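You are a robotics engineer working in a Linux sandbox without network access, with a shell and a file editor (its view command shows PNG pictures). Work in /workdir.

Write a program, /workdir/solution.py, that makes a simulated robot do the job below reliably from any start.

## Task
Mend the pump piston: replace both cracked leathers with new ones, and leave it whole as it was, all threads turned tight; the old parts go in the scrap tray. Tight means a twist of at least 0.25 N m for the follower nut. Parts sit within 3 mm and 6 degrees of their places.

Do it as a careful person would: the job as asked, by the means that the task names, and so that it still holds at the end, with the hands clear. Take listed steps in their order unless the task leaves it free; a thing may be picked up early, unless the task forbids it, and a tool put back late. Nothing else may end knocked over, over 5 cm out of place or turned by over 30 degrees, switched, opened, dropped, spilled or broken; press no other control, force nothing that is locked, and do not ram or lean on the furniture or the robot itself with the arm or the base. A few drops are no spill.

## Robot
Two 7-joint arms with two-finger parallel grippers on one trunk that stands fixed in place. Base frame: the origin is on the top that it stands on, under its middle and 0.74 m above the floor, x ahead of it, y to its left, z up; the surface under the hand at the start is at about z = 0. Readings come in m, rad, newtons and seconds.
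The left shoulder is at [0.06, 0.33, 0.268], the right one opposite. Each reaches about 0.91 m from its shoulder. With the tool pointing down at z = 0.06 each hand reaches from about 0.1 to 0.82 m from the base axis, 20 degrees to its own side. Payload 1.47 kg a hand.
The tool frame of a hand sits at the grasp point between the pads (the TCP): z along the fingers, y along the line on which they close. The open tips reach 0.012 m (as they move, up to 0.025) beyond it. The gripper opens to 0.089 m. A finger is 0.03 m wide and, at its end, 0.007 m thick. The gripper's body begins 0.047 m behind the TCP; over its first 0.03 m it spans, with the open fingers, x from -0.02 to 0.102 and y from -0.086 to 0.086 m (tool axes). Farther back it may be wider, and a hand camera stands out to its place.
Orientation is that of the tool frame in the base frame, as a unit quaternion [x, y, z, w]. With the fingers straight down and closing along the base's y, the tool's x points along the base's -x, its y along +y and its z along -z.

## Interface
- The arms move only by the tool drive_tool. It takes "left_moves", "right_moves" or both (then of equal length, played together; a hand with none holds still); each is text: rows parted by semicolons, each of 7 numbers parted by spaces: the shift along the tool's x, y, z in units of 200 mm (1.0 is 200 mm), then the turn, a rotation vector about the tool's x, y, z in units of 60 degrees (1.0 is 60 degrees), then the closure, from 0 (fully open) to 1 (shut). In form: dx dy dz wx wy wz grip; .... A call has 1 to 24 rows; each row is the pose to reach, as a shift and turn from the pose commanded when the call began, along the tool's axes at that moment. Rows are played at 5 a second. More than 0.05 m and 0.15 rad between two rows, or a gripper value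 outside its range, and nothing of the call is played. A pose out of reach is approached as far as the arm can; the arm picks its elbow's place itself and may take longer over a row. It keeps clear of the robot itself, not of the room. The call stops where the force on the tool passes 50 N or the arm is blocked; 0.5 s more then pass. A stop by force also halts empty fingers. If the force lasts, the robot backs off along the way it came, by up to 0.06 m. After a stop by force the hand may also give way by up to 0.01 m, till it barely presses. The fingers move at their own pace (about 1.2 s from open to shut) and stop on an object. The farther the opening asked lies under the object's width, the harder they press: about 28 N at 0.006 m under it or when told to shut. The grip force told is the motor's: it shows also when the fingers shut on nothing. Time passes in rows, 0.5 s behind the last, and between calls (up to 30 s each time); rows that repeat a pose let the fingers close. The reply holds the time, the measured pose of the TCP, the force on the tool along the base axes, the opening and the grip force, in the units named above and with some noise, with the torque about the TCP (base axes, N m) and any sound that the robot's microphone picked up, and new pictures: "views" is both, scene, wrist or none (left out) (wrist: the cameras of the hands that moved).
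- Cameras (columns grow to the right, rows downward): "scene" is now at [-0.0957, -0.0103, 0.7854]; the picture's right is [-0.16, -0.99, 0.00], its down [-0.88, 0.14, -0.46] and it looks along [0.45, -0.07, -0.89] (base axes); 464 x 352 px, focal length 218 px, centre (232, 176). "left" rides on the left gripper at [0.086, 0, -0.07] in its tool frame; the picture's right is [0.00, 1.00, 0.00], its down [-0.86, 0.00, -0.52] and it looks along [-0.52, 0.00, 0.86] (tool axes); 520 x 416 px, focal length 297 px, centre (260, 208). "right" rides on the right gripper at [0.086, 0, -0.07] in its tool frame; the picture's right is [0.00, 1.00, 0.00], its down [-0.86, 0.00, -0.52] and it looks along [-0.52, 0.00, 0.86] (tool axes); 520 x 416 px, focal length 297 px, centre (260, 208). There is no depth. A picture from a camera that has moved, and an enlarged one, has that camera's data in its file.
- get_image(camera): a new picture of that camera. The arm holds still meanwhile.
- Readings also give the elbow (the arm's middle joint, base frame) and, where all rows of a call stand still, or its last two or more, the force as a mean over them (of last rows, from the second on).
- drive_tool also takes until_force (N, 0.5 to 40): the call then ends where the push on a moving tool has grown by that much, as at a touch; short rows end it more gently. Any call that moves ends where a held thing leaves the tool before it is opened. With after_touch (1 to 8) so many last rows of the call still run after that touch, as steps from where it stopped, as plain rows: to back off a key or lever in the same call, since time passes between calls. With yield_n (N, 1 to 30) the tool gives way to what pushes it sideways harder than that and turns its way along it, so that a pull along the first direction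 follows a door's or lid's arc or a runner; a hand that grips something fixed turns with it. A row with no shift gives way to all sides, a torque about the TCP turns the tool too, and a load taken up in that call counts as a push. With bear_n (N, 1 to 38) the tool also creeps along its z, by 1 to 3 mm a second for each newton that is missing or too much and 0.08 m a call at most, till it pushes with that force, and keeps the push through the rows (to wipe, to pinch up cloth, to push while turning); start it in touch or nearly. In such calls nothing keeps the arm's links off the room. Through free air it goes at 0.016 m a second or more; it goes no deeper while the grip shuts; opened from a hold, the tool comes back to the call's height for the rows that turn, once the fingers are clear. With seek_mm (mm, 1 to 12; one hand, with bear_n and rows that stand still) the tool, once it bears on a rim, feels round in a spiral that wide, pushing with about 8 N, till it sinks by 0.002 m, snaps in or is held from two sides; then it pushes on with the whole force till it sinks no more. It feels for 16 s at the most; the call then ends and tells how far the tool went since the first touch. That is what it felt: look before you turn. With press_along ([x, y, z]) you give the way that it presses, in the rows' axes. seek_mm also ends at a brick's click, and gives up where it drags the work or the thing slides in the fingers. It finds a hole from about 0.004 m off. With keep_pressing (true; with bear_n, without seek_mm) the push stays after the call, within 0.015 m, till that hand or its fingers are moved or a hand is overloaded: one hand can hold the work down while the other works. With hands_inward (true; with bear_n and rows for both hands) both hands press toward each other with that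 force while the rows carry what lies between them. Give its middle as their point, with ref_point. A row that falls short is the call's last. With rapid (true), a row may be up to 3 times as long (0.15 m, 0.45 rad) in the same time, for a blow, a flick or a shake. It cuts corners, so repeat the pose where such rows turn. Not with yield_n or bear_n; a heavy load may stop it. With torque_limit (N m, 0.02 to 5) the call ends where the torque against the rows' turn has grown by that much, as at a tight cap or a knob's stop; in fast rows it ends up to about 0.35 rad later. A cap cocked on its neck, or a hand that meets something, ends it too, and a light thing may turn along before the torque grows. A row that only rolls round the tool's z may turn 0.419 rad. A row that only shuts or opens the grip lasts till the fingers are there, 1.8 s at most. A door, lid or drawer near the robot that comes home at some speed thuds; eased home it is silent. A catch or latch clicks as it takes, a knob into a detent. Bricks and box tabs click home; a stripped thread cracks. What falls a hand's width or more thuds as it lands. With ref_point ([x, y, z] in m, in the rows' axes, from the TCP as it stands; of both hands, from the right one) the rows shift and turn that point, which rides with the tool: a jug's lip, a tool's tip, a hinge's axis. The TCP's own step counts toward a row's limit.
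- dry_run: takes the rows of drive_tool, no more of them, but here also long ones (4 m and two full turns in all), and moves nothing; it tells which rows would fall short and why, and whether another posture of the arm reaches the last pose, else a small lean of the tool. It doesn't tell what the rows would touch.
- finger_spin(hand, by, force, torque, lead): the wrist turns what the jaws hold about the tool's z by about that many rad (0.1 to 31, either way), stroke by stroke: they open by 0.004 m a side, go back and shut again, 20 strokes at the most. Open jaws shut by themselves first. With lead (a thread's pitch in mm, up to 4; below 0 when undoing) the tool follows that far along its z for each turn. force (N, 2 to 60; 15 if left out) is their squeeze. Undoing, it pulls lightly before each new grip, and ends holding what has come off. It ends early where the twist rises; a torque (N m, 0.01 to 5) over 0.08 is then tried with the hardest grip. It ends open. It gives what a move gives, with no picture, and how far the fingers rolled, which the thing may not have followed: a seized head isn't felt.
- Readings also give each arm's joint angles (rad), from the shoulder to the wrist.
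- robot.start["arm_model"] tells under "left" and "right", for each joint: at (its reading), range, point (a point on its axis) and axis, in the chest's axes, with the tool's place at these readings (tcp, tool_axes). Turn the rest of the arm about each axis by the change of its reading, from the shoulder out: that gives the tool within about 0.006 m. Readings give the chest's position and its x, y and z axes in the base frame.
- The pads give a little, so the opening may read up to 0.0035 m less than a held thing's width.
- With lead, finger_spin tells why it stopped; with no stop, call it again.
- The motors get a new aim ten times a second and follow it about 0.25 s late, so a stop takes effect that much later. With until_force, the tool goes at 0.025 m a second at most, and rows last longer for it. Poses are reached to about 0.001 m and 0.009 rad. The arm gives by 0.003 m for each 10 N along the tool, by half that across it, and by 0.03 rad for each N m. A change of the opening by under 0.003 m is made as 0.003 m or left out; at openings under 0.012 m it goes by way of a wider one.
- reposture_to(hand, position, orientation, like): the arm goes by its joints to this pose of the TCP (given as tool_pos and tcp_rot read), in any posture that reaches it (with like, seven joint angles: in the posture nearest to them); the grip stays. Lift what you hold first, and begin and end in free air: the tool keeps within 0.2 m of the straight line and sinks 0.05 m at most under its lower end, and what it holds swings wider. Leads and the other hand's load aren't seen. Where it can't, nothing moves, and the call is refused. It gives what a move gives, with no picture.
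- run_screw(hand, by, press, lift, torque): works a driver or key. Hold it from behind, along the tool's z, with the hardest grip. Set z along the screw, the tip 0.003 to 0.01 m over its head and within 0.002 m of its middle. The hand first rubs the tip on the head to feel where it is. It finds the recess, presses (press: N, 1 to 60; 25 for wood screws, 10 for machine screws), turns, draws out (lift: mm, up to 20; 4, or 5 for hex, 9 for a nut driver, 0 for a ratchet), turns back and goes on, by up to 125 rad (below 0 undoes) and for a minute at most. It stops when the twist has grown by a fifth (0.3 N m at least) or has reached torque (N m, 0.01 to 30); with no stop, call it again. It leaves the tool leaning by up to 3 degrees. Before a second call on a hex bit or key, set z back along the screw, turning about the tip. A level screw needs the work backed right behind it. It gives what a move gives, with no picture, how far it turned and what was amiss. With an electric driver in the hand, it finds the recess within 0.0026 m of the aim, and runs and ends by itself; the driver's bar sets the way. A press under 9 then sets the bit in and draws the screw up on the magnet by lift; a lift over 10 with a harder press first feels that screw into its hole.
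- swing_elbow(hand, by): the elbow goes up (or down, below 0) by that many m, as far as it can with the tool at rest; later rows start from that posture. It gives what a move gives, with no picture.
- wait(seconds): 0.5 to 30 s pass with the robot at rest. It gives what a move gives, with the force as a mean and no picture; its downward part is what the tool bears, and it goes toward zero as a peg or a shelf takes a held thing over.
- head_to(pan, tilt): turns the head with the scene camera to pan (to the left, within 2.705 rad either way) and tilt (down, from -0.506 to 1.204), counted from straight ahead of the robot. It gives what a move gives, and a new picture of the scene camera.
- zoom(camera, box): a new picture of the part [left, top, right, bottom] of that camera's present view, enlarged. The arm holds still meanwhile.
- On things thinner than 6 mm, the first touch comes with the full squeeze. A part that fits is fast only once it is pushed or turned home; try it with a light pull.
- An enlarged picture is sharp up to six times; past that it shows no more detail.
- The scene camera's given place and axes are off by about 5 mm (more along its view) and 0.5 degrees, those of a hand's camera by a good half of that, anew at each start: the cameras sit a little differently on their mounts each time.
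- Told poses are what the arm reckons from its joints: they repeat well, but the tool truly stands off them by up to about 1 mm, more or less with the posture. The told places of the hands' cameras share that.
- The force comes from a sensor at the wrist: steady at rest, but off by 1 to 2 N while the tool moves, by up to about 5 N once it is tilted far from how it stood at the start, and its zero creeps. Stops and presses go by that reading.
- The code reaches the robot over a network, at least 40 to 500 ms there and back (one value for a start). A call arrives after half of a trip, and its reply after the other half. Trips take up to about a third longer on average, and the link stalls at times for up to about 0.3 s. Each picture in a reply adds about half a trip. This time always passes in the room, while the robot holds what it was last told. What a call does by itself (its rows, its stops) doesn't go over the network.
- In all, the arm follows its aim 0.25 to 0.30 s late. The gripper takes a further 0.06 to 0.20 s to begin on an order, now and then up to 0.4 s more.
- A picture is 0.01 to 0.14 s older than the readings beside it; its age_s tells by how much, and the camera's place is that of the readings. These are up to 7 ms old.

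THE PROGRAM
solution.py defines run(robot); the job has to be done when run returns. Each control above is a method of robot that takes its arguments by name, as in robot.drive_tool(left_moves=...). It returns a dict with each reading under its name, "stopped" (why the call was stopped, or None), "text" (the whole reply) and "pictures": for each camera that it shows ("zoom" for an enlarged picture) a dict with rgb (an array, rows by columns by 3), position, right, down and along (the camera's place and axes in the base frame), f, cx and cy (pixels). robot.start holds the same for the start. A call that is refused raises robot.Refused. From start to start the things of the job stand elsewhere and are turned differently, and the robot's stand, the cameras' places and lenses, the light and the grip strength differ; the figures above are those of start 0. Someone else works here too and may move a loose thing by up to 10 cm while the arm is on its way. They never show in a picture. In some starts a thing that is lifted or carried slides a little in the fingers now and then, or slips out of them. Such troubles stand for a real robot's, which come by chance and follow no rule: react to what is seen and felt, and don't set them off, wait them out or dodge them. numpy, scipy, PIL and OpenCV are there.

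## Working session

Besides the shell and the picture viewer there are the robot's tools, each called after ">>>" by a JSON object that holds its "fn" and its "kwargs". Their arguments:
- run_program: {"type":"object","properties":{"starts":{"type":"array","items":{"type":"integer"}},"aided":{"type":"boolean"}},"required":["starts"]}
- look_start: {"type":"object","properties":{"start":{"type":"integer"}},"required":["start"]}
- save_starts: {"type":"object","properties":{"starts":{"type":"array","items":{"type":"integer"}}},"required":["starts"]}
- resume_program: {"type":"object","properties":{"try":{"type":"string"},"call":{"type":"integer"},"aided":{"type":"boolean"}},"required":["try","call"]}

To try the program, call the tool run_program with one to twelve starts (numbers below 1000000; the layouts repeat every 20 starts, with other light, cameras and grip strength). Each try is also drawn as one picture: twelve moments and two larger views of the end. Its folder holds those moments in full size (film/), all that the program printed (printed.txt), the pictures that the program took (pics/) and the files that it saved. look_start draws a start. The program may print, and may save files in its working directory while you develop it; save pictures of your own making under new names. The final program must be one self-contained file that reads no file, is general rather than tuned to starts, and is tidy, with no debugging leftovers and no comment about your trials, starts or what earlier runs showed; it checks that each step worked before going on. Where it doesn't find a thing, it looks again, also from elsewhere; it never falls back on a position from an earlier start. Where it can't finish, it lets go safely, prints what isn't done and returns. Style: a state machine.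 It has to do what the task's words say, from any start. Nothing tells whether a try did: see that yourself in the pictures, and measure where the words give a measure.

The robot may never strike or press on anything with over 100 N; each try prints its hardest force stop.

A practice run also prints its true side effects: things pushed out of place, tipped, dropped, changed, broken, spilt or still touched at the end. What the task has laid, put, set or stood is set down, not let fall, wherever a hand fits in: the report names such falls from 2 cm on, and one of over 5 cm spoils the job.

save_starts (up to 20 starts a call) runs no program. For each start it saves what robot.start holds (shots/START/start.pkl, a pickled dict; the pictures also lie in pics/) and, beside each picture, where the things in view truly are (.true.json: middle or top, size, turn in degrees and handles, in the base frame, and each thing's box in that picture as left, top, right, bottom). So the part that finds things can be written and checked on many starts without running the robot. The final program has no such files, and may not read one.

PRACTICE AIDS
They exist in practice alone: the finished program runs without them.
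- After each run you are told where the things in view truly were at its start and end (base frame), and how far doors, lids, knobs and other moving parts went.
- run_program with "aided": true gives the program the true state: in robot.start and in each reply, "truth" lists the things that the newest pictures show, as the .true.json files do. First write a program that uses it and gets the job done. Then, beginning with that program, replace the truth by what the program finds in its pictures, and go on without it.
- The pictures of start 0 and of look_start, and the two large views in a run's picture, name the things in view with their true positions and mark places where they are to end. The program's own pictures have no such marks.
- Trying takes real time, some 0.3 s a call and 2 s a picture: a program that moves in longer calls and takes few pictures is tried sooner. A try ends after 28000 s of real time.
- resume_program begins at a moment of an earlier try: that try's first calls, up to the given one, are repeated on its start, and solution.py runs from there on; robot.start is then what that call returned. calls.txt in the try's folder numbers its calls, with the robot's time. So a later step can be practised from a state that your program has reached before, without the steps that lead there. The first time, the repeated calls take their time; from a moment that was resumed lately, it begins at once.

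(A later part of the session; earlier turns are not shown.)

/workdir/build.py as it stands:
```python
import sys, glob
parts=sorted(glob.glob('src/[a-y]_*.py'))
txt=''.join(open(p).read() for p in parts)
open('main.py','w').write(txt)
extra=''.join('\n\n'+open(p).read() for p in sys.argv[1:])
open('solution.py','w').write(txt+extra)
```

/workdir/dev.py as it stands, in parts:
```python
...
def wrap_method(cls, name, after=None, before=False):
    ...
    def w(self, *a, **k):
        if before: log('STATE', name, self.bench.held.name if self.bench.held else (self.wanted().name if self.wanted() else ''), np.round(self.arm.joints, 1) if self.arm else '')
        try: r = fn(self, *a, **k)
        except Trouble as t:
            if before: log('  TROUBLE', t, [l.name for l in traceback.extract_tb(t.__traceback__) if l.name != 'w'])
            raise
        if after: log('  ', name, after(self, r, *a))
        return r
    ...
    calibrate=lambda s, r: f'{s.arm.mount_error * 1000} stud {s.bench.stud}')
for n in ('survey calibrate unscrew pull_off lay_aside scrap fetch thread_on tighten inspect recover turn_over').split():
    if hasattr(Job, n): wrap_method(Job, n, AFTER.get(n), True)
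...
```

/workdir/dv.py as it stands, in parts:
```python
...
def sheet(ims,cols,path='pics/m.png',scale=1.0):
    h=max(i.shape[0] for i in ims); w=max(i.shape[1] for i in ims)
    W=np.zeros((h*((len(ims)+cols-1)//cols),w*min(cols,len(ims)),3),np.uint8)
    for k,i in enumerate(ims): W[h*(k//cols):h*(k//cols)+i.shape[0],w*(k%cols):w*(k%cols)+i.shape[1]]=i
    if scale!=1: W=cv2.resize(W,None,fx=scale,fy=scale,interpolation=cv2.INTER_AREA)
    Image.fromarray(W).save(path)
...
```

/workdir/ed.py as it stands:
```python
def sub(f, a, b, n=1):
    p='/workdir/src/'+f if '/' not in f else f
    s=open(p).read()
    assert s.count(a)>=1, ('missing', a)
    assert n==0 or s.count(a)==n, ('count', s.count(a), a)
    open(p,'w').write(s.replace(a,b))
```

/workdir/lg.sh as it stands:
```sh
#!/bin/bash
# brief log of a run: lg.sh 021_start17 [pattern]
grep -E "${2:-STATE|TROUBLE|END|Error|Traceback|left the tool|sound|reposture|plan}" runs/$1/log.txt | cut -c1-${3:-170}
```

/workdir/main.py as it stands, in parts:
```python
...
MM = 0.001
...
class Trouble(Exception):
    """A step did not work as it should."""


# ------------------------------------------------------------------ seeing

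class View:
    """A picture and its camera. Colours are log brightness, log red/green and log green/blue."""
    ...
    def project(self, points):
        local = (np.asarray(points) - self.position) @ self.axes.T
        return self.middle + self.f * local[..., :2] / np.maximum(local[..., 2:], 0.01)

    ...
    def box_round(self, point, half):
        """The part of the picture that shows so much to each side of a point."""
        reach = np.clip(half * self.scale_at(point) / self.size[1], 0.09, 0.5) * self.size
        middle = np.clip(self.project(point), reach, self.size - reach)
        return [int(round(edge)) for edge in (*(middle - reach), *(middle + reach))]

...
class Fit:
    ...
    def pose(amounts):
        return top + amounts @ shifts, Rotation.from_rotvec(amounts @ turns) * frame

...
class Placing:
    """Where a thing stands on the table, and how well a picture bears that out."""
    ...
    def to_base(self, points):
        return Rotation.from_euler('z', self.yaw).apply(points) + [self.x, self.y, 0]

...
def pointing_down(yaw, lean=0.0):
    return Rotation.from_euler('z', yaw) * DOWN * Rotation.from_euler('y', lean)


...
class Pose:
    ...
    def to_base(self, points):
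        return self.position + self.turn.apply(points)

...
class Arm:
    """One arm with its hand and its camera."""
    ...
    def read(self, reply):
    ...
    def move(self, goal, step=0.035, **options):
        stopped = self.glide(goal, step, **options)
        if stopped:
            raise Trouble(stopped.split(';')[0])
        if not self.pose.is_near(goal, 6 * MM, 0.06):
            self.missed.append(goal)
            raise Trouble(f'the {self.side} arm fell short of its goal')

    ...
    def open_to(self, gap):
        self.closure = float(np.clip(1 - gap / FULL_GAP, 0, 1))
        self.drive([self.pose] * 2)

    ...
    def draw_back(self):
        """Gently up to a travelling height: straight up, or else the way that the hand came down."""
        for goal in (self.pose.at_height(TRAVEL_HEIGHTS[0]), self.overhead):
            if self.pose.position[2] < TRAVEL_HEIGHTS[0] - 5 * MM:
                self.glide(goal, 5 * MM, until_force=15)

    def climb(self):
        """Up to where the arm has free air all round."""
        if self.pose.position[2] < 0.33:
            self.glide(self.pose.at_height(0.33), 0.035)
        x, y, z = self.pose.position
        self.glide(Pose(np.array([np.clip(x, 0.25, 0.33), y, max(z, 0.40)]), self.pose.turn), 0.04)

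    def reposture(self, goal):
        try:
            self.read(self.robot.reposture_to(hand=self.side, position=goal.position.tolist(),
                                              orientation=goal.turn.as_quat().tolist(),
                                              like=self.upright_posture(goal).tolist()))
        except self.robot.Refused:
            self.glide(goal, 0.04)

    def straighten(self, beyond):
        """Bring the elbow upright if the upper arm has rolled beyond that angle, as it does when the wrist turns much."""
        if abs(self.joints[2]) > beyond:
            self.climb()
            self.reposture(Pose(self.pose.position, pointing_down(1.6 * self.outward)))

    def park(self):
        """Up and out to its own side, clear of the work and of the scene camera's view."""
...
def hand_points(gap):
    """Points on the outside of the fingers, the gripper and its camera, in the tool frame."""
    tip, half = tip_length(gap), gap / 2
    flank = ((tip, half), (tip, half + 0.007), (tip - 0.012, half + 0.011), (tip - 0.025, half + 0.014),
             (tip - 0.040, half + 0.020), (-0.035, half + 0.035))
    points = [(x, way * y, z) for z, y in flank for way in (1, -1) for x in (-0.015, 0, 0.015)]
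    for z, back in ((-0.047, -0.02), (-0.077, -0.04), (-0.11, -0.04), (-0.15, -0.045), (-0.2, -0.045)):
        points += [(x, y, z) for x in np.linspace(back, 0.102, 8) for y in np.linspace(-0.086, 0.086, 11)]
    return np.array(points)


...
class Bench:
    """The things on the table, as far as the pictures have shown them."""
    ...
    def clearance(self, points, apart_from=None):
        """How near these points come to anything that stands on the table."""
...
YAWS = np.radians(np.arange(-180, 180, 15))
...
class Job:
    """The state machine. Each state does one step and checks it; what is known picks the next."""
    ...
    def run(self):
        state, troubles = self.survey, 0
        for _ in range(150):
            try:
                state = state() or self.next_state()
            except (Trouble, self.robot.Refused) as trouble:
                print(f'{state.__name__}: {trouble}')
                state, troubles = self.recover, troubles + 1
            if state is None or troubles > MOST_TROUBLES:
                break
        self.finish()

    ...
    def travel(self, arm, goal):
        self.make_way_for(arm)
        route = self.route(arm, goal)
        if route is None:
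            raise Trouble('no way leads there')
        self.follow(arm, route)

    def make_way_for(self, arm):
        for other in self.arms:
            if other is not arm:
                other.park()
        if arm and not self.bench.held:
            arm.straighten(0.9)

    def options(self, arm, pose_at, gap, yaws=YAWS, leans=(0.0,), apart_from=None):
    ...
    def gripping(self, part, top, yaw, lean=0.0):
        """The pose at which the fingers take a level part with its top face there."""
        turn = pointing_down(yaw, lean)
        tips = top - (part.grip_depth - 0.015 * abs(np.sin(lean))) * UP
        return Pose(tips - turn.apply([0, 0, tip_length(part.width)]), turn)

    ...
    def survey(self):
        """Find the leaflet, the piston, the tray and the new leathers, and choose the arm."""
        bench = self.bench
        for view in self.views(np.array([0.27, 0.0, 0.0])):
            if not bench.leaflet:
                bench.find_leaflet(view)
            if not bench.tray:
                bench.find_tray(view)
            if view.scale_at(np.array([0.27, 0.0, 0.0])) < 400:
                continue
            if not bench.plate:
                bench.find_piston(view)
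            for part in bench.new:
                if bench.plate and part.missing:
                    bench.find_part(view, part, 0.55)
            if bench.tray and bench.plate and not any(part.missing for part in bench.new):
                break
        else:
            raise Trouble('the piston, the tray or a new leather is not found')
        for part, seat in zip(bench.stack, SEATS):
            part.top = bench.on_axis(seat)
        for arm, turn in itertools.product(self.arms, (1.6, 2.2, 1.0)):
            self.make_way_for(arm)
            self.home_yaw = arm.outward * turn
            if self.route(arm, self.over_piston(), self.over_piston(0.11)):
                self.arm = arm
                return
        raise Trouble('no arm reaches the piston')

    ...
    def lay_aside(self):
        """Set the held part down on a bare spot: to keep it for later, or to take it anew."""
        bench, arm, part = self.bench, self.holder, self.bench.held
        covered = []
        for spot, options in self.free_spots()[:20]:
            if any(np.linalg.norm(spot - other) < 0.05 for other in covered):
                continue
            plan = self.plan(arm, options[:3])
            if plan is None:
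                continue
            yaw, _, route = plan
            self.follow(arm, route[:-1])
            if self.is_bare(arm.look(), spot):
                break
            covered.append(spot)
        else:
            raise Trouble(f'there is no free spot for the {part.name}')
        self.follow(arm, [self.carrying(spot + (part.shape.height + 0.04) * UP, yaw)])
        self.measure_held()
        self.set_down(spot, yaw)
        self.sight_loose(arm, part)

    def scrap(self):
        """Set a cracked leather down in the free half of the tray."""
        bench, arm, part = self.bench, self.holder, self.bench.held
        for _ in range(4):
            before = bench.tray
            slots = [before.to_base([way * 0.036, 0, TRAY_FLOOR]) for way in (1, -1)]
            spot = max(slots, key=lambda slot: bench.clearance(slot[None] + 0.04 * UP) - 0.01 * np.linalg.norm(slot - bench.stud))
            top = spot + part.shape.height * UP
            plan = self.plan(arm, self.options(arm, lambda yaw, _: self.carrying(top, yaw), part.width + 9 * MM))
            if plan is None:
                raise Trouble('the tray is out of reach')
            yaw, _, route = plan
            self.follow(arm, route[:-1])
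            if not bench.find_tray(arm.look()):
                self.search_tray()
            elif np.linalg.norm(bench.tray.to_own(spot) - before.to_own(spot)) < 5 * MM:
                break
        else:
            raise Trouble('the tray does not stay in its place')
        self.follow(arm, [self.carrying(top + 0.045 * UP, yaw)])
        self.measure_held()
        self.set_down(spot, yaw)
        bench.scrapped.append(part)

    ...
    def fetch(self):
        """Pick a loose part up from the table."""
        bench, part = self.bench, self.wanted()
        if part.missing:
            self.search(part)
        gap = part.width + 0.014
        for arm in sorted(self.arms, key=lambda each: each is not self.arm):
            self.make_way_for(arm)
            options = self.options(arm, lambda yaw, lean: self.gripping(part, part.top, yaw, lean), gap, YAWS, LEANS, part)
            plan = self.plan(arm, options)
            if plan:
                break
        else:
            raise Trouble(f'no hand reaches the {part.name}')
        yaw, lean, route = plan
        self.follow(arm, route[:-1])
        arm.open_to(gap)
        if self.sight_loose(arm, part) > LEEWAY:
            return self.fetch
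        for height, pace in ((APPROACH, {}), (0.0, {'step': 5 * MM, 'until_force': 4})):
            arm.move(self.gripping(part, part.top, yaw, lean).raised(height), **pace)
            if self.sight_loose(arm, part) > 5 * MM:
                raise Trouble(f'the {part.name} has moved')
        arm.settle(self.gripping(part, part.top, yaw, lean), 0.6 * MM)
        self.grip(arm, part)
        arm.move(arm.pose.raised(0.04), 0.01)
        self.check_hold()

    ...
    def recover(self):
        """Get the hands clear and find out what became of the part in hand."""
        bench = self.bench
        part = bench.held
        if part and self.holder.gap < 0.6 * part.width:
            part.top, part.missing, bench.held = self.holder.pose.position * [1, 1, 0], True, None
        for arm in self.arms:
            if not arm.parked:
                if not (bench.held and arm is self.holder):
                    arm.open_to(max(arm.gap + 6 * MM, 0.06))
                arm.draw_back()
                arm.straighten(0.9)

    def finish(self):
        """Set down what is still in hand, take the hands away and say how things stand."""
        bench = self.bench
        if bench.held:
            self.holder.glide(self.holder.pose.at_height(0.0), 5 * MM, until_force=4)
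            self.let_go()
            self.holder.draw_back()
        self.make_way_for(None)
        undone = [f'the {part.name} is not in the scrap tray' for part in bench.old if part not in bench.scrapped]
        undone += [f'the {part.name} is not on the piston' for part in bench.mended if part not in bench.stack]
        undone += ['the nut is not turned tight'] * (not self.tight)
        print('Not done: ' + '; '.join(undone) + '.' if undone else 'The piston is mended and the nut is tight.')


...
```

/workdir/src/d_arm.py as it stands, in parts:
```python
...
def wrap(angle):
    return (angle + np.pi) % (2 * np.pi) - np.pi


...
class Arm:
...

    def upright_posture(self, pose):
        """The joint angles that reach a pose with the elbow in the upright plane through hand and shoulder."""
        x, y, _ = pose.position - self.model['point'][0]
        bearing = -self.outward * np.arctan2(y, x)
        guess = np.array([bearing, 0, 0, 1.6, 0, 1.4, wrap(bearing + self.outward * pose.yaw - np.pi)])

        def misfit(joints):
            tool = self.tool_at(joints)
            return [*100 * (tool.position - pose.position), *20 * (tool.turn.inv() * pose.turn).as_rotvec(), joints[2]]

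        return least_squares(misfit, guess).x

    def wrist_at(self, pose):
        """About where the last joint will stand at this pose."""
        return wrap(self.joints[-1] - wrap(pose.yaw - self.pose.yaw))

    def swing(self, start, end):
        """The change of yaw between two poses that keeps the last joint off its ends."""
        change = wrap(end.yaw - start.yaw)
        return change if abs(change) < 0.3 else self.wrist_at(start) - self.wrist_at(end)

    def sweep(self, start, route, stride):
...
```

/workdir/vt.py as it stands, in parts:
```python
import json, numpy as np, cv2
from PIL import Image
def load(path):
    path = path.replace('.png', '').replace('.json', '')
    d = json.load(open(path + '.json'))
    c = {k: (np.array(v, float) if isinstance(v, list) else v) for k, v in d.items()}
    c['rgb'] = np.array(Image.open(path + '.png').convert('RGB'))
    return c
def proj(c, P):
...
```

```bash
cd /workdir && cat dv.py | head -40; cat > e3.py <<'E'
import pickle
def run(robot):
    R, L = Arm(robot, 'right'), Arm(robot, 'left')
    R.park(); L.park()
    out = []
    robot.head_to(pan=0.0, tilt=0.6)
    for yaw, lean in ((-90, 0.0), (-90, 0.0), (0, 0.0), (180, 0.0)):
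        g = Pose(np.array([0.36, -0.05, 0.45]), pointing_down(np.radians(yaw), lean))
        if len(out) == 1:
            g = Pose(np.array([0.28, -0.05, 0.55]), Rotation.from_matrix(np.array([[0, 1, 0], [0.5, 0, 0.866], [0.866, 0, -0.5]]).T) * Rotation.from_euler('x', 0))
            g = Pose(np.array([0.28, -0.05, 0.55]), Rotation.from_euler('y', 2.0) * pointing_down(np.radians(-90)))
        R.reposture(g)
        R.open_to(0.065)
        pic = robot.get_image(camera='scene')['pictures']['scene']
        v = View(pic)
        pic = robot.zoom(camera='scene', box=v.box_round(R.pose.to_base([0.02, 0, -0.08]), 0.16))['pictures']['zoom']
        out.append((pic, R.pose.position, R.pose.turn.as_quat(), R.gap))
    pickle.dump(out, open('hand.pkl', 'wb'))
E
python3 build.py e3.py
```

```text
import json, glob, numpy as np, cv2
from PIL import Image
from vt import load
import main as M
np.set_printoptions(precision=4,suppress=True,linewidth=200)
def draw(c, v, shape, f, col=(0,255,255)):
    im=c['rgb'].copy() if isinstance(c,dict) else c
    fr=M.tilt_onto(M.UP,f.axis)
    p,_=M.visible_rims(shape, fr.inv().apply(v.position-f.top))
    for u in v.project(f.top+fr.apply(p)):
        cv2.circle(im,tuple((u*8).round().astype(int)),6,col,-1,cv2.LINE_AA,3)
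    return im
def sheet(ims,cols,path='pics/m.png',scale=1.0):
    h=max(i.shape[0] for i in ims); w=max(i.shape[1] for i in ims)
    W=np.zeros((h*((len(ims)+cols-1)//cols),w*min(cols,len(ims)),3),np.uint8)
    for k,i in enumerate(ims): W[h*(k//cols):h*(k//cols)+i.shape[0],w*(k%cols):w*(k%cols)+i.shape[1]]=i
    if scale!=1: W=cv2.resize(W,None,fx=scale,fy=scale,interpolation=cv2.INTER_AREA)
    Image.fromarray(W).save(path)
def label(im,t):
    cv2.putText(im,t,(4,16),cv2.FONT_HERSHEY_SIMPLEX,0.5,(0,0,0),3); cv2.putText(im,t,(4,16),cv2.FONT_HERSHEY_SIMPLEX,0.5,(255,255,0),1); return im
```

>>> {"fn": "run_program", "kwargs": {"starts": [17]}}

```text
start 17: the program ran to its end; ended at 41 s after 24 calls; force stops 0; side effects: none; picture: runs/022_start17/film.png
truly, at the start (base frame, m): new leather middle [0.072, 0.189, 0.008], turned 151.0 degrees; new leather middle [0.27, 0.202, 0.008], turned 142.0 degrees; follower nut middle [0.18, 0.09, 0.143], turned -90.0 degrees; cracked leather middle [0.18, 0.09, 0.096], turned -90.0 degrees; cracked leather middle [0.18, 0.09, 0.127], turned -90.0 degrees; scrap tray top [0.19, -0.16, 0.004], turned -93.0 degrees; leaflet middle [0.506, -0.041, 0.133], turned -85.0 degrees
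truly, at the end (base frame, m): spacer ring middle [0.18, 0.09, 0.117], turned -90.0 degrees; new leather middle [0.072, 0.189, 0.008], turned 151.0 degrees; new leather middle [0.27, 0.202, 0.008], turned 142.0 degrees; follower nut middle [0.18, 0.09, 0.143], turned -90.0 degrees; cracked leather middle [0.18, 0.09, 0.096], turned -90.0 degrees; cracked leather middle [0.18, 0.09, 0.127], turned -90.0 degrees; scrap tray top [0.19, -0.16, 0.004], turned -93.0 degrees; leaflet middle [0.506, -0.041, 0.133], turned -85.0 degrees
```

```bash
cd /workdir && cat > t5.py <<'E'
import pickle
from dv import *
from main import *
ims=[]
for pic,p,q,gap in pickle.load(open('runs/022_start17/hand.pkl','rb')):
    v=View(pic); im=np.array(pic['rgb'])[...,:3].copy()
    im=cv2.resize(im,None,fx=1.4,fy=1.4)
    P=Pose(p,Rotation.from_quat(q))
    for u in v.project(P.to_base(hand_points(gap))):
        cv2.circle(im,tuple(((u+0.5)*1.4*8).round().astype(int)),7,(0,255,255),-1,cv2.LINE_AA,3)
    ims.append(im)
sheet(ims,2)
E
python3 t5.py
```

```text
(no output)
```

View /workdir/pics/m.png

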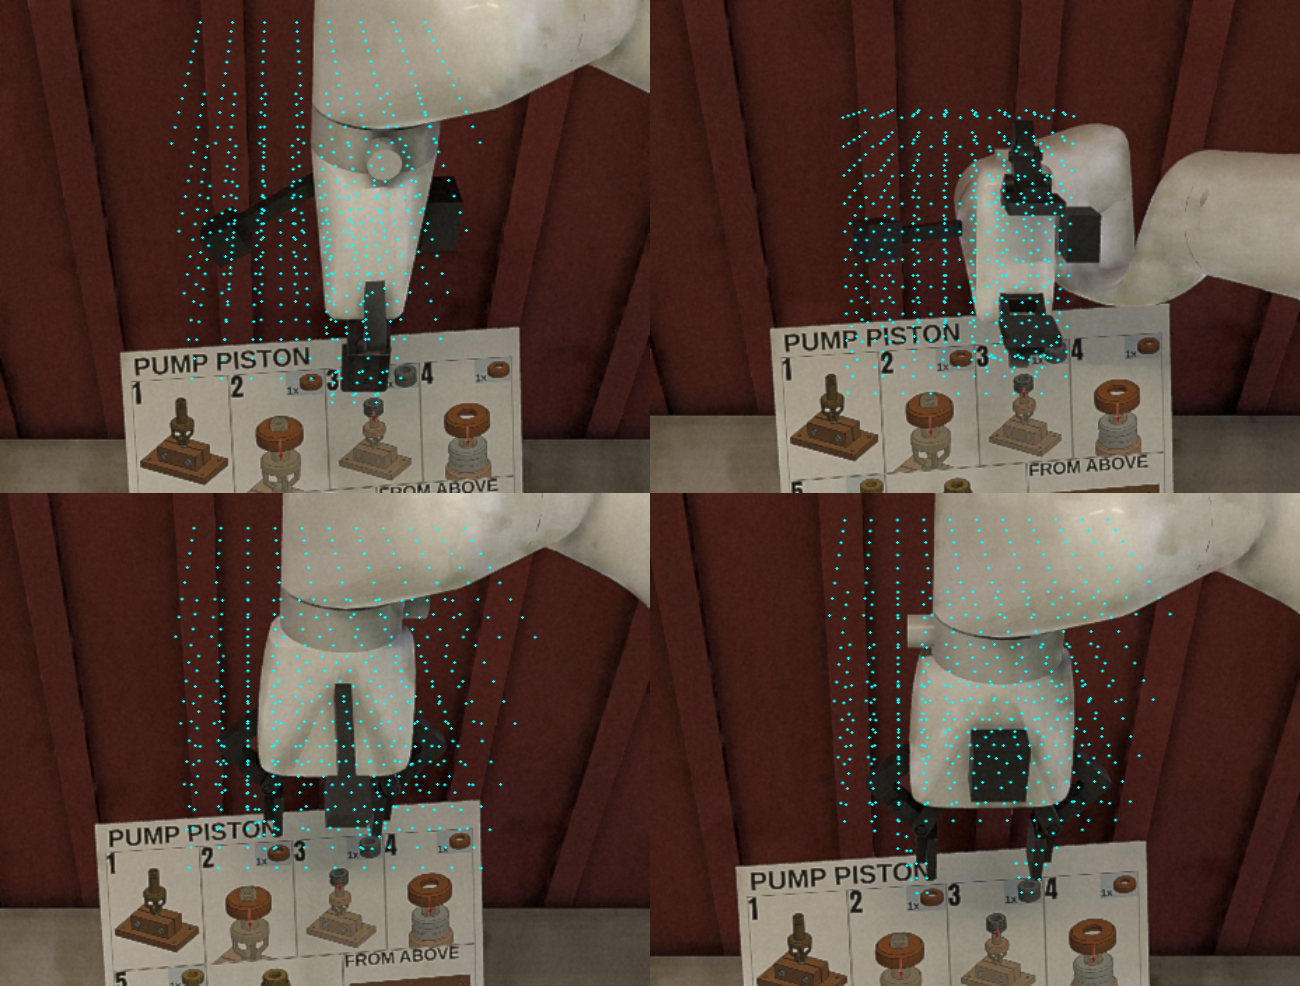

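```bash
cd /workdir && cat > t5.py <<'E'
import pickle
from dv import *
from main import *
ims=[]
D=pickle.load(open('runs/022_start17/hand.pkl','rb'))
def rect(k,fn):
    pic,p,q,gap=D[k]; v=View(pic); P=Pose(p,Rotation.from_quat(q))
    a,z=np.meshgrid(np.arange(-120,120,0.6),np.arange(-220,40,0.6))
    px=v.project(P.to_base(fn(a.ravel()*MM,z.ravel()*MM))).reshape(*a.shape,2).astype(np.float32)
    im=cv2.remap(np.array(pic['rgb'])[...,:3],px[...,0],px[...,1],cv2.INTER_CUBIC)
    im=(255*(im/255.)**0.6).astype(np.uint8)
    for t in range(-120,121,20):
        x=int((t+120)/0.6); im[:,x:x+1]=im[:,x:x+1]//2+(127 if t==0 else 60); cv2.putText(im,str(t),(x-12,428),0,0.33,(255,255,0))
    for t in range(-220,41,20):
        y=int((t+220)/0.6); im[y:y+1]=im[y:y+1]//2+(127 if t==0 else 60); cv2.putText(im,str(t),(0,y),0,0.33,(255,255,0))
    return im
ims=[rect(0,lambda a,z:np.c_[a,0*a,z]),rect(2,lambda a,z:np.c_[0*a+0.095,a,z]),rect(3,lambda a,z:np.c_[0*a,a,z])]
sheet(ims,3)
print([d[3] for d in D])
E
python3 t5.py
```

```text
[0.0647, 0.0647, 0.0647, 0.0647]
```

View /workdir/pics/m.png

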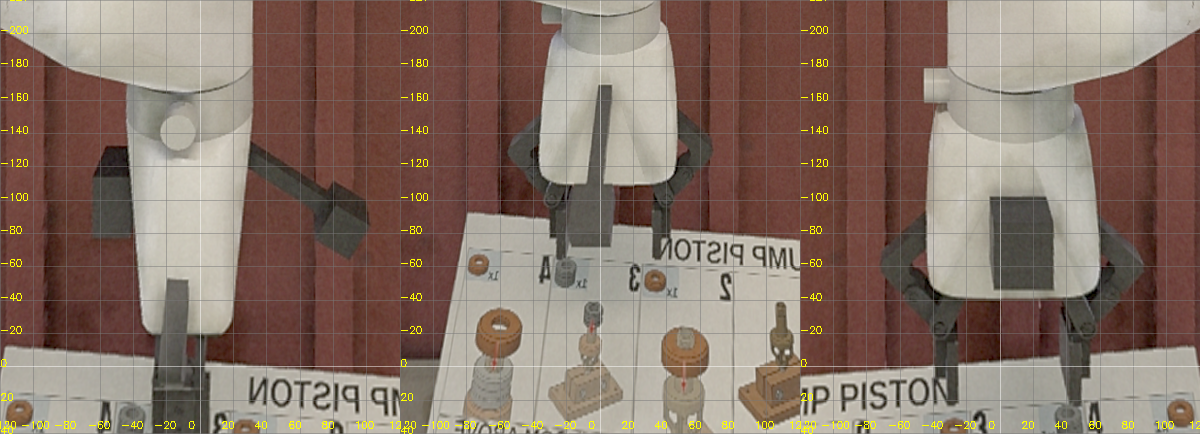

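```bash
cd /workdir && python3 - <<'E'
from ed import sub
sub('d_arm.py','''    for z, back in ((-0.047, -0.02), (-0.077, -0.04), (-0.11, -0.04), (-0.15, -0.045), (-0.2, -0.045)):
        points += [(x, y, z) for x in np.linspace(back, 0.102, 8) for y in np.linspace(-0.086, 0.086, 11)]
    return np.array(points)
''','''    blocks = (((-0.015, 0.015), half + 0.047, (-0.09, -0.05)),      # knuckles
              ((-0.032, 0.032), 0.053, (-0.10, -0.044)),            # gripper
              ((-0.043, 0.043), 0.053, (-0.22, -0.11)),             # wrist
              ((-0.062, 0.105), 0.018, (-0.135, -0.075)),           # fittings
              ((0.075, 0.105), 0.016, (-0.075, -0.063)))            # camera
    for xs, y, zs in blocks:
        points += itertools.product(*(np.linspace(low, high, 2 + int((high - low) / 0.022)) for low, high in (xs, (-y, y), zs)))
    return np.array(points)
''')
sub('d_arm.py','''    def straighten(self, beyond):
        """Bring the elbow upright if the upper arm has rolled beyond that angle, as it does when the wrist turns much."""
        if abs(self.joints[2]) > beyond:
            self.climb()
            self.reposture(Pose(self.pose.position, pointing_down(1.6 * self.outward)))
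''','''    def straighten(self):
        """Bring the elbow upright again: long moves and turns let the arm's posture wander."""
        self.climb()
        self.reposture(Pose(self.pose.position, pointing_down(1.6 * self.outward)))
''')
sub('f_job.py','''        if arm and not self.bench.held:
            arm.straighten(0.9)
''','''        if arm and abs(arm.joints[2]) > 0.9 and not self.bench.held:
            arm.straighten()
''')
sub('f_job.py','''                arm.draw_back()
                arm.straighten(0.9)
''','''                arm.draw_back()
''')
sub('a_head.py','''    """A step did not work as it should."""
''','''    """A step did not work as it should."""


class OutOfReach(Trouble):
    """An arm cannot get somewhere from the posture that it is in."""
''')
sub('d_arm.py',"raise Trouble(f'the {self.side} arm fell short","raise OutOfReach(f'the {self.side} arm fell short")
for t in ("'no way leads there'","'no arm reaches the piston'","f'there is no free spot","'the tray is out of reach'","f'no hand reaches"):
    sub('f_job.py','raise Trouble('+t,'raise OutOfReach('+t)
sub('f_job.py','''                state, troubles = self.recover, troubles + 1
''','''                state = self.regroup if isinstance(trouble, OutOfReach) else self.recover
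                troubles += 1
''')
sub('f_job.py','''    def finish(self):''','''    def regroup(self):
        """Get the hands clear and start again from upright postures."""
        self.recover()
        for arm in self.arms:
            if not arm.parked:
                arm.straighten()

    def finish(self):''')
s=open('/workdir/dev.py').read()
s=s.replace("recover turn_over","recover regroup search turn_over")
s=s.replace("np.round(self.arm.joints, 1) if self.arm else '')","*[np.round(a.joints, 1) for a in self.arms if not a.parked])")
open('/workdir/dev.py','w').write(s)
E
python3 build.py dev.py; cat > t6.py <<'E'
from main import *
print(len(hand_points(0.065)))
b=Bench(); b.stud=np.array([0.18,0.09,0.147]); b.plate=Placing(0.18,0.09,-1.57); b.leaflet=Placing(0.425,-0.06,0.1)
for top in ([0.081,0.181,0.016],[0.072,0.189,0.016]):
  for lean in (0,0.2,-0.2):
    print(lean,[(int(np.degrees(y)),int(1000*b.clearance(Job.gripping(None,b.new[0],np.array(top),y,lean).to_base(hand_points(0.065))))) for y in YAWS if y>1.4 or y<-2.8])
E
python3 t6.py
```

```text
549
0 [(-180, 41), (-165, 33), (90, 17), (105, 22), (119, 6), (135, 3), (150, 2), (165, 20)]
0.2 [(-180, 44), (-165, 35), (90, 20), (105, 24), (119, 22), (135, 22), (150, 21), (165, 30)]
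-0.2 [(-180, 19), (-165, 22), (90, 16), (105, 17), (119, 0), (135, 0), (150, 0), (165, 18)]
0 [(-180, 52), (-165, 42), (90, 28), (105, 34), (119, 17), (135, 15), (150, 14), (165, 29)]
0.2 [(-180, 53), (-165, 44), (90, 31), (105, 36), (119, 34), (135, 34), (150, 33), (165, 41)]
-0.2 [(-180, 30), (-165, 32), (90, 27), (105, 28), (119, 0), (135, 0), (150, 0), (165, 23)]
```

```bash
cd /workdir && python3 - <<'E'
from ed import sub
sub('d_arm.py','''        x, y, _ = pose.position - self.model['point'][0]
        bearing = -self.outward * np.arctan2(y, x)
        guess = np.array([bearing, 0, 0, 1.6, 0, 1.4, wrap(bearing + self.outward * pose.yaw - np.pi)])
''','''        bearing = self.bearing(pose)
        guess = [-self.outward * bearing, 0, 0, 1.6, 0, 1.4, wrap(self.outward * (pose.yaw - bearing) - np.pi)]
''')
sub('d_arm.py','''    def upright_posture(self''','''    def bearing(self, pose):
        """The direction from the shoulder to a pose, seen from above."""
        x, y, _ = pose.position - self.model['point'][0]
        return np.arctan2(y, x)

    def upright_posture(self''')
sub('d_arm.py','''        return wrap(self.joints[-1] - wrap(pose.yaw - self.pose.yaw))
''','''        turn = pose.yaw - self.pose.yaw - self.bearing(pose) + self.bearing(self.pose)
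        return wrap(self.joints[-1] + self.outward * turn)
''')
sub('d_arm.py','''        change = wrap(end.yaw - start.yaw)
        return change if abs(change) < 0.3 else self.wrist_at(start) - self.wrist_at(end)
''','''        change, carried = wrap(end.yaw - start.yaw), self.bearing(end) - self.bearing(start)
        if abs(change - carried) < 0.3:
            return change
        return carried + self.outward * (self.wrist_at(end) - self.wrist_at(start))
''')
E
python3 build.py dev.py
```

```text
(no output)
```

>>> {"fn": "run_program", "kwargs": {"starts": [57,77,38,36]}}

```text
start 57: the program ran to its end; ended at 669 s after 578 calls; force stops 0; side effects: none; picture: runs/023_start57/film.png
truly, at the start (base frame, m): new leather middle [0.072, 0.189, 0.008], turned 151.0 degrees; new leather middle [0.27, 0.202, 0.008], turned 142.0 degrees; follower nut middle [0.18, 0.09, 0.143], turned -90.0 degrees; cracked leather middle [0.18, 0.09, 0.096], turned -90.0 degrees; cracked leather middle [0.18, 0.09, 0.127], turned -90.0 degrees; scrap tray top [0.19, -0.16, 0.004], turned -93.0 degrees; leaflet middle [0.506, -0.041, 0.133], turned -85.0 degrees
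truly, at the end (base frame, m): spacer ring middle [0.18, 0.09, 0.117], turned -90.0 degrees; new leather middle [0.18, 0.09, 0.127], turned 104.0 degrees; new leather middle [0.18, 0.09, 0.096], turned 141.0 degrees; follower nut middle [0.18, 0.09, 0.143], turned -4.0 degrees; cracked leather middle [0.189, -0.194, 0.012], turned -88.0 degrees; cracked leather middle [0.192, -0.122, 0.012], turned -88.0 degrees; scrap tray top [0.19, -0.16, 0.004], turned -93.0 degrees
lay_aside: the upper new leather did not come to rest where it should
The piston is mended and the nut is tight.

start 77: the program ran to its end; ended at 743 s after 598 calls; force stops 0; side effects: none; picture: runs/023_start77/film.png
truly, at the start (base frame, m): new leather middle [0.072, 0.189, 0.008], turned 151.0 degrees; new leather middle [0.27, 0.202, 0.008], turned 142.0 degrees; follower nut middle [0.18, 0.09, 0.143], turned -90.0 degrees; cracked leather middle [0.18, 0.09, 0.096], turned -90.0 degrees; cracked leather middle [0.18, 0.09, 0.127], turned -90.0 degrees; scrap tray top [0.19, -0.16, 0.004], turned -93.0 degrees; leaflet middle [0.506, -0.041, 0.133], turned -85.0 degrees
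truly, at the end (base frame, m): spacer ring middle [0.179, 0.09, 0.117], turned -90.0 degrees; new leather middle [0.18, 0.09, 0.096], turned -77.0 degrees; new leather middle [0.18, 0.09, 0.127], turned 141.0 degrees; follower nut middle [0.18, 0.09, 0.143], turned 28.0 degrees; cracked leather middle [0.188, -0.194, 0.012], turned -88.0 degrees; cracked leather middle [0.192, -0.123, 0.012], turned -88.0 degrees; scrap tray top [0.19, -0.16, 0.004], turned -93.0 degrees
The piston is mended and the nut is tight.

start 38: the program ran to its end; ended at 580 s after 274 calls; force stops 0; side effects: none; picture: runs/023_start38/film.png
truly, at the start (base frame, m): spacer ring middle [0.28, -0.21, 0.117], turned -90.0 degrees; new leather middle [0.107, 0.033, 0.008], turned -26.0 degrees; new leather middle [0.312, 0.0, 0.008], turned -159.0 degrees; follower nut middle [0.28, -0.21, 0.143], turned -90.0 degrees; cracked leather middle [0.28, -0.21, 0.096], turned -90.0 degrees; cracked leather middle [0.28, -0.21, 0.127], turned -90.0 degrees; scrap tray top [0.29, -0.46, 0.004], turned -93.0 degrees; leaflet middle [0.472, -0.266, 0.133], turned -89.0 degrees; scrap tray middle [0.29, -0.46, 0.014], turned -93.0 degrees
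truly, at the end (base frame, m): spacer ring middle [0.28, -0.209, 0.117], turned -135.0 degrees; new leather middle [0.28, -0.21, 0.127], turned -12.0 degrees; new leather middle [0.28, -0.21, 0.096], turned -161.0 degrees; follower nut middle [0.28, -0.21, 0.143], turned 36.0 degrees; cracked leather middle [0.288, -0.494, 0.012], turned -88.0 degrees; cracked leather middle [0.292, -0.422, 0.012], turned -88.0 degrees; scrap tray top [0.29, -0.46, 0.004], turned -93.0 degrees
The piston is mended and the nut is tight.

start 36: the program ran to its end; ended at 319 s after 417 calls; force stops 0; side effects: none; picture: runs/023_start36/film.png
truly, at the start (base frame, m): new leather middle [0.104, 0.02, 0.008], turned -72.0 degrees; new leather middle [0.348, 0.127, 0.008], turned 141.0 degrees; follower nut middle [0.23, -0.06, 0.143], turned -90.0 degrees; cracked leather middle [0.23, -0.06, 0.096], turned -90.0 degrees; cracked leather middle [0.23, -0.06, 0.127], turned -90.0 degrees; scrap tray top [0.24, -0.31, 0.004], turned -93.0 degrees; leaflet middle [0.519, -0.011, 0.133], turned -87.0 degrees; scrap tray middle [0.24, -0.31, 0.014], turned -93.0 degrees
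truly, at the end (base frame, m): spacer ring middle [0.23, -0.06, 0.118], turned -90.0 degrees; new leather middle [0.104, 0.02, 0.008], turned -72.0 degrees; new leather middle [0.348, 0.127, 0.008], turned 141.0 degrees; follower nut middle [0.23, 0.1, 0.008], turned 136.0 degrees; cracked leather middle [0.23, -0.06, 0.096], turned -90.0 degrees; cracked leather middle [0.389, -0.05, 0.008], turned -49.0 degrees; scrap tray top [0.24, -0.31, 0.004], turned -93.0 degrees
scrap: the tray is out of reach
scrap: the tray is out of reach
scrap: the tray is out of reach
scrap: the tray is out of reach
scrap: the tray is out of reach
scrap: the tray is out of reach
scrap: the tray is out of reach
scrap: the tray is out of reach
scrap: the tray is out of reach
scrap: the tray is out of reach
scrap: the tray is out of reach
scrap: the tray is out of reach
scrap: the tray is out of reach
scrap: the tray is out of reach
scrap: the tray is out of reach
Not done: the lower cracked leather is not in the scrap tray; the upper cracked leather is not in the scrap tray; the lower new leather is not on the piston; the upper new leather is not on the piston; the follower nut is not on the piston; the nut is not turned tight.
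```

```bash
cd /workdir && ./lg.sh 023_start36 "STATE|TROUBLE|reposture|plan [rl]|find_tray|survey" | head -24;  grep "dry:" runs/023_start36/log.txt | head -24 | cut -c20-200; echo; ./lg.sh 023_start57 "STATE|TROUBLE|reposture|plan [rl]|measure|TOUCH" | sed -n '/fetch upper/,$p' | head -40
```

```text
   0.0 #0 p0 STATE survey  [ 1.1 -0.7 -0.4  2.1 -0.3  1.7 -2.4] [ 0.7 -0.1  0.1  1.9  0.   1.3 -2.4]
   4.9 #3 p0    reposture right [ 0.1 -0.6 -0.   1.6 -0.   2.2 -2.1]
  11.6 #7 p0    reposture left [ 0.1 -0.6 -0.   1.6 -0.   2.2 -2.1]
  12.8 #8 p1    find_tray True (0.232 -0.324 -93 s0.66)
  12.8 #10 p2    survey leaf (0.425 -0.030 3 s0.58) tray (0.232 -0.324 -93 s0.66) plate (0.228 -0.073 -90 s1.00) new [array([0.3473, 0.1139, 0.016 ]), array([0.101 , 0.00
  12.8 #10 p2 STATE calibrate 
  33.5 #25 p7 STATE unscrew  [-0.  -0.8  0.9  2.6  0.7  1.2 -1.1]
  38.6 #28 p7    reposture right [ 0.9 -0.5  0.   2.   0.   1.6 -0.6]
 225.4 #58 p10 STATE lay_aside follower nut [ 2.3 -1.  -0.9  2.5 -0.8  1.5 -3. ]
 225.4 #59 p10    plan right yaw -90 lean 0.0 via [[0.229, -0.061, 0.22], [0.23, 0.1, 0.22], [0.23, 0.1, 0.097]]
 241.5 #69 p13 STATE pull_off  [ 2.1  0.3 -0.9  2.3  0.3  0.7 -0.6]
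 255.7 #79 p14 STATE scrap upper cracked leather [ 1.9 -0.7 -0.7  2.5 -0.5  1.2 -0.1]
 255.7 #99 p14   TROUBLE the tray is out of reach ['scrap']
 255.7 #99 p14 STATE regroup upper cracked leather [ 1.9 -0.7 -0.7  2.5 -0.5  1.2 -0.1]
 255.7 #99 p14 STATE recover upper cracked leather [ 1.9 -0.7 -0.7  2.5 -0.5  1.2 -0.1]
 261.6 #102 p14    reposture right [ 0.9 -0.5  0.   2.   0.   1.6 -0.6]
 261.6 #102 p14 STATE scrap upper cracked leather [ 0.9 -0.5  0.   2.   0.   1.6 -0.6]
 261.6 #122 p14   TROUBLE the tray is out of reach ['scrap']
 261.6 #122 p14 STATE regroup upper cracked leather [ 0.9 -0.5  0.   2.   0.   1.6 -0.6]
 261.6 #122 p14 STATE recover upper cracked leather [ 0.9 -0.5  0.   2.   0.   1.6 -0.6]
 264.3 #124 p14    reposture right [ 0.9 -0.5  0.   2.   0.   1.6 -0.6]
 264.3 #124 p14 STATE scrap upper cracked leather [ 0.9 -0.5  0.   2.   0.   1.6 -0.6]
 264.3 #144 p14   TROUBLE the tray is out of reach ['scrap']
 264.3 #144 p14 STATE regroup upper cracked leather [ 0.9 -0.5  0.   2.   0.   1.6 -0.6]
dry: right hand would fall short: row 7, 8 (row 7: joint 4 at its end (1 is at the shoulder); short by 0.006 m and 0.0 rad; another posture of the arm reac
dry: right hand would fall short: row 7, 8 (row 7: joint 4 at its end (1 is at the shoulder); short by 0.008 m and 0.0 rad; another posture of the arm reac
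dry: right hand would fall short: row 7, 8 (row 7: joint 4 at its end (1 is at the shoulder); short by 0.008 m and 0.0 rad; another posture of the arm reac
dry: right hand would fall short: row 7, 8 (row 7: joint 4 at its end (1 is at the shoulder); short by 0.009 m and 0.0 rad; another posture of the arm reac
dry: right hand would fall short: row 7, 8 (row 7: joint 4 at its end (1 is at the shoulder); short by 0.006 m and 0.0 rad; another posture of the arm reac
dry: right hand would fall short: row 7, 8 (row 7: joint 4 at its end (1 is at the shoulder); short by 0.006 m and 0.0 rad; another posture of the arm reac
dry: right hand would fall short: row 7, 8 (row 7: joint 4 at its end (1 is at the shoulder); short by 0.009 m and 0.0 rad; another posture of the arm reac
dry: right hand would fall short: row 7, 8 (row 7: joint 4 at its end (1 is at the shoulder); short by 0.009 m and 0.0 rad; another posture of the arm reac
dry: right hand would fall short: row 7, 8 (row 7: the arm would meet the robot's body; short by 0.005 m and 0.0 rad; another posture of the arm reaches th
dry: right hand would fall short: row 7, 8 (row 7: the arm would meet the robot's body; short by 0.005 m and 0.0 rad; another posture of the arm reaches th
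dry: right hand would fall short: row 7, 8 (row 7: the arm would meet the robot's body; short by 0.012 m and 0.0 rad; another posture of the arm reaches th
dry: right hand would fall short: row 8, 9 (row 8: the arm would meet the robot's body; short by 0.011 m and 0.0 rad; another posture of the arm reaches th
dry: right hand would fall short: row 7 (row 7: the arm would meet the robot's body; short by 0.011 m and 0.0 rad; another posture of the arm reaches the l
dry: right hand would fall short: row 8 (row 8: the arm would meet the robot's body; short by 0.012 m and 0.0 rad; another posture of the arm reaches the l
dry: right hand would fall short: row 7, 8 (row 7: the arm would meet the robot's body; short by 0.012 m and 0.0 rad; another posture of the arm reaches th
dry: right hand would fall short: row 8, 9 (row 8: the arm would meet the robot's body; short by 0.012 m and 0.0 rad; another posture of the arm reaches th
dry: right hand would fall short: row 7 (row 7: the arm would meet the robot's body; short by 0.011 m and 0.0 rad; another posture of the arm reaches the l
dry: right hand would fall short: row 8 (row 8: the arm would meet the robot's body; short by 0.012 m and 0.0 rad; another posture of the arm reaches the l
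dry: right hand would fall short: row 8, 9, 10 (row 8: joint 4 at its end (1 is at the shoulder); short by 0.012 m and 0.0 rad; another posture of the arm 
dry: right hand would fall short: row 9, 10, 11 (row 9: joint 4 at its end (1 is at the shoulder); short by 0.012 m and 0.0 rad; another posture of the arm
 dry: right hand would fall short: row 7, 8 (row 7: joint 4 at its end (1 is at the shoulder); short by 0.012 m and 0.0 rad; another posture of the arm reac
 dry: right hand would fall short: row 8, 9 (row 8: joint 4 at its end (1 is at the shoulder); short by 0.012 m and 0.0 rad; another posture of the arm reac
 dry: right hand would fall short: row 7, 8 (row 7: joint 4 at its end (1 is at the shoulder); short by 0.012 m and 0.0 rad; another posture of the arm reac
 dry: right hand would fall short: row 8, 9 (row 8: joint 4 at its end (1 is at the shoulder); short by 0.012 m and 0.0 rad; another posture of the arm reac

 380.9 #176 p36 STATE fetch upper new leather [ 0.8 -0.1  0.5  2.2  0.1  1.  -0.3]
 402.0 #378 p36    reposture right [ 0.1 -0.6 -0.   1.6 -0.   2.2 -2.1]
 402.0 #471 p36    plan left yaw -45 lean 0.2 via [[0.25, 0.32, 0.55], [0.075, 0.187, 0.22], [0.075, 0.187, 0.098]]
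 426.1 #483 p39 STATE lay_aside upper new leather [ 2.1 -1.5 -1.2  3.1 -1.   1.6 -1.8]
 426.1 #484 p39    plan left yaw -135 lean 0.0 via [[0.072, 0.187, 0.22], [0.29, 0.2, 0.22], [0.29, 0.2, 0.098]]
 439.5 #490 p41    measure_held [-3.6817 -1.0883 17.0847] tilt 11.3 base [0.2889 0.2004 0.05  ] gap 0.0503 F [-0.1  0.  -0.5]
 443.5 #492 p41   TROUBLE the upper new leather did not come to rest where it should ['lay_aside', 'set_down']
 443.5 #492 p41 STATE recover upper new leather [ 0.4 -0.2  0.1  3.  -0.5  0.4  1.8]
 452.4 #494 p41 STATE lay_aside upper new leather [ 0.6 -0.8  0.   2.7 -0.2  1.2  1.5]
 452.4 #495 p41    plan left yaw -90 lean 0.0 via [[0.294, 0.202, 0.22], [0.315, 0.225, 0.22], [0.315, 0.225, 0.103]]
 457.1 #499 p43    measure_held [-3.6432 -1.103  17.0696] tilt 11.4 base [0.3149 0.2242 0.0558] gap 0.0503 F [-0.2  0.2 -0.3]
 461.8 #501 p43     drive_tool stopped in row 8 (left hand): TOUCH
 465.0 #504 p44 STATE fetch upper new leather [ 0.3 -0.4  0.2  2.8 -0.2  0.8  2.2]
 475.6 #508 p44    reposture left [ 0.1 -0.6 -0.   1.6 -0.   2.2 -2.1]
 475.6 #509 p44    plan right yaw -90 lean 0.0 via [[0.251, -0.32, 0.55], [0.314, 0.226, 0.22], [0.314, 0.226, 0.095]]
 491.1 #518 p47 STATE thread_on upper new leather [ 0.5  0.9  0.8  1.6 -0.7  1.  -0. ]
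 496.3 #523 p48    measure_held [0.7029 0.0474 8.7455] tilt 0.2 base [0.1792 0.0898 0.1764] gap 0.0503 F [ 0.  -0.1  0.3]
 501.2 #527 p49    measure_held [0.7209 0.0874 8.7388] tilt 0.0 base [0.1795 0.0901 0.136 ] gap 0.0503 F [ 0.2  0.2 -0.3]
 504.4 #530 p50 STATE fetch follower nut [ 0.  -0.3  1.2  2.2  0.3  1.  -0.5]
 510.0 #533 p50    reposture right [ 1.  -0.   0.1  1.6  0.   1.6 -0.4]
 510.0 #534 p50    plan right yaw -90 lean 0.0 via [[0.251, 0.09, 0.401], [0.305, 0.056, 0.22], [0.305, 0.056, 0.097]]
 522.4 #543 p53 STATE thread_on follower nut [ 1.   0.2 -0.   2.3  0.   0.6 -0.6]
 527.1 #548 p54    measure_held [ 0.6076  0.062  10.8302] tilt 0.1 base [0.1799 0.0904 0.1748] gap 0.0409 F [-0.3  0.1 -0.9]
 532.9 #555 p55    measure_held [ 0.8963  0.0424 10.9387] tilt -0.3 base [0.1797 0.0902 0.1575] gap 0.0405 F [-0.4 -0.9  1. ]
 534.4 #556 p55 STATE tighten  [ 1.1 -0.   0.2  2.3  0.   0.9 -0.3]
 659.0 #573 p57 STATE inspect  [ 0.7 -0.   0.6  2.3  0.   0.9 -0.5]
 669.0 #578 p57    reposture right [ 0.1 -0.6 -0.   1.6 -0.   2.2 -2.1]
```

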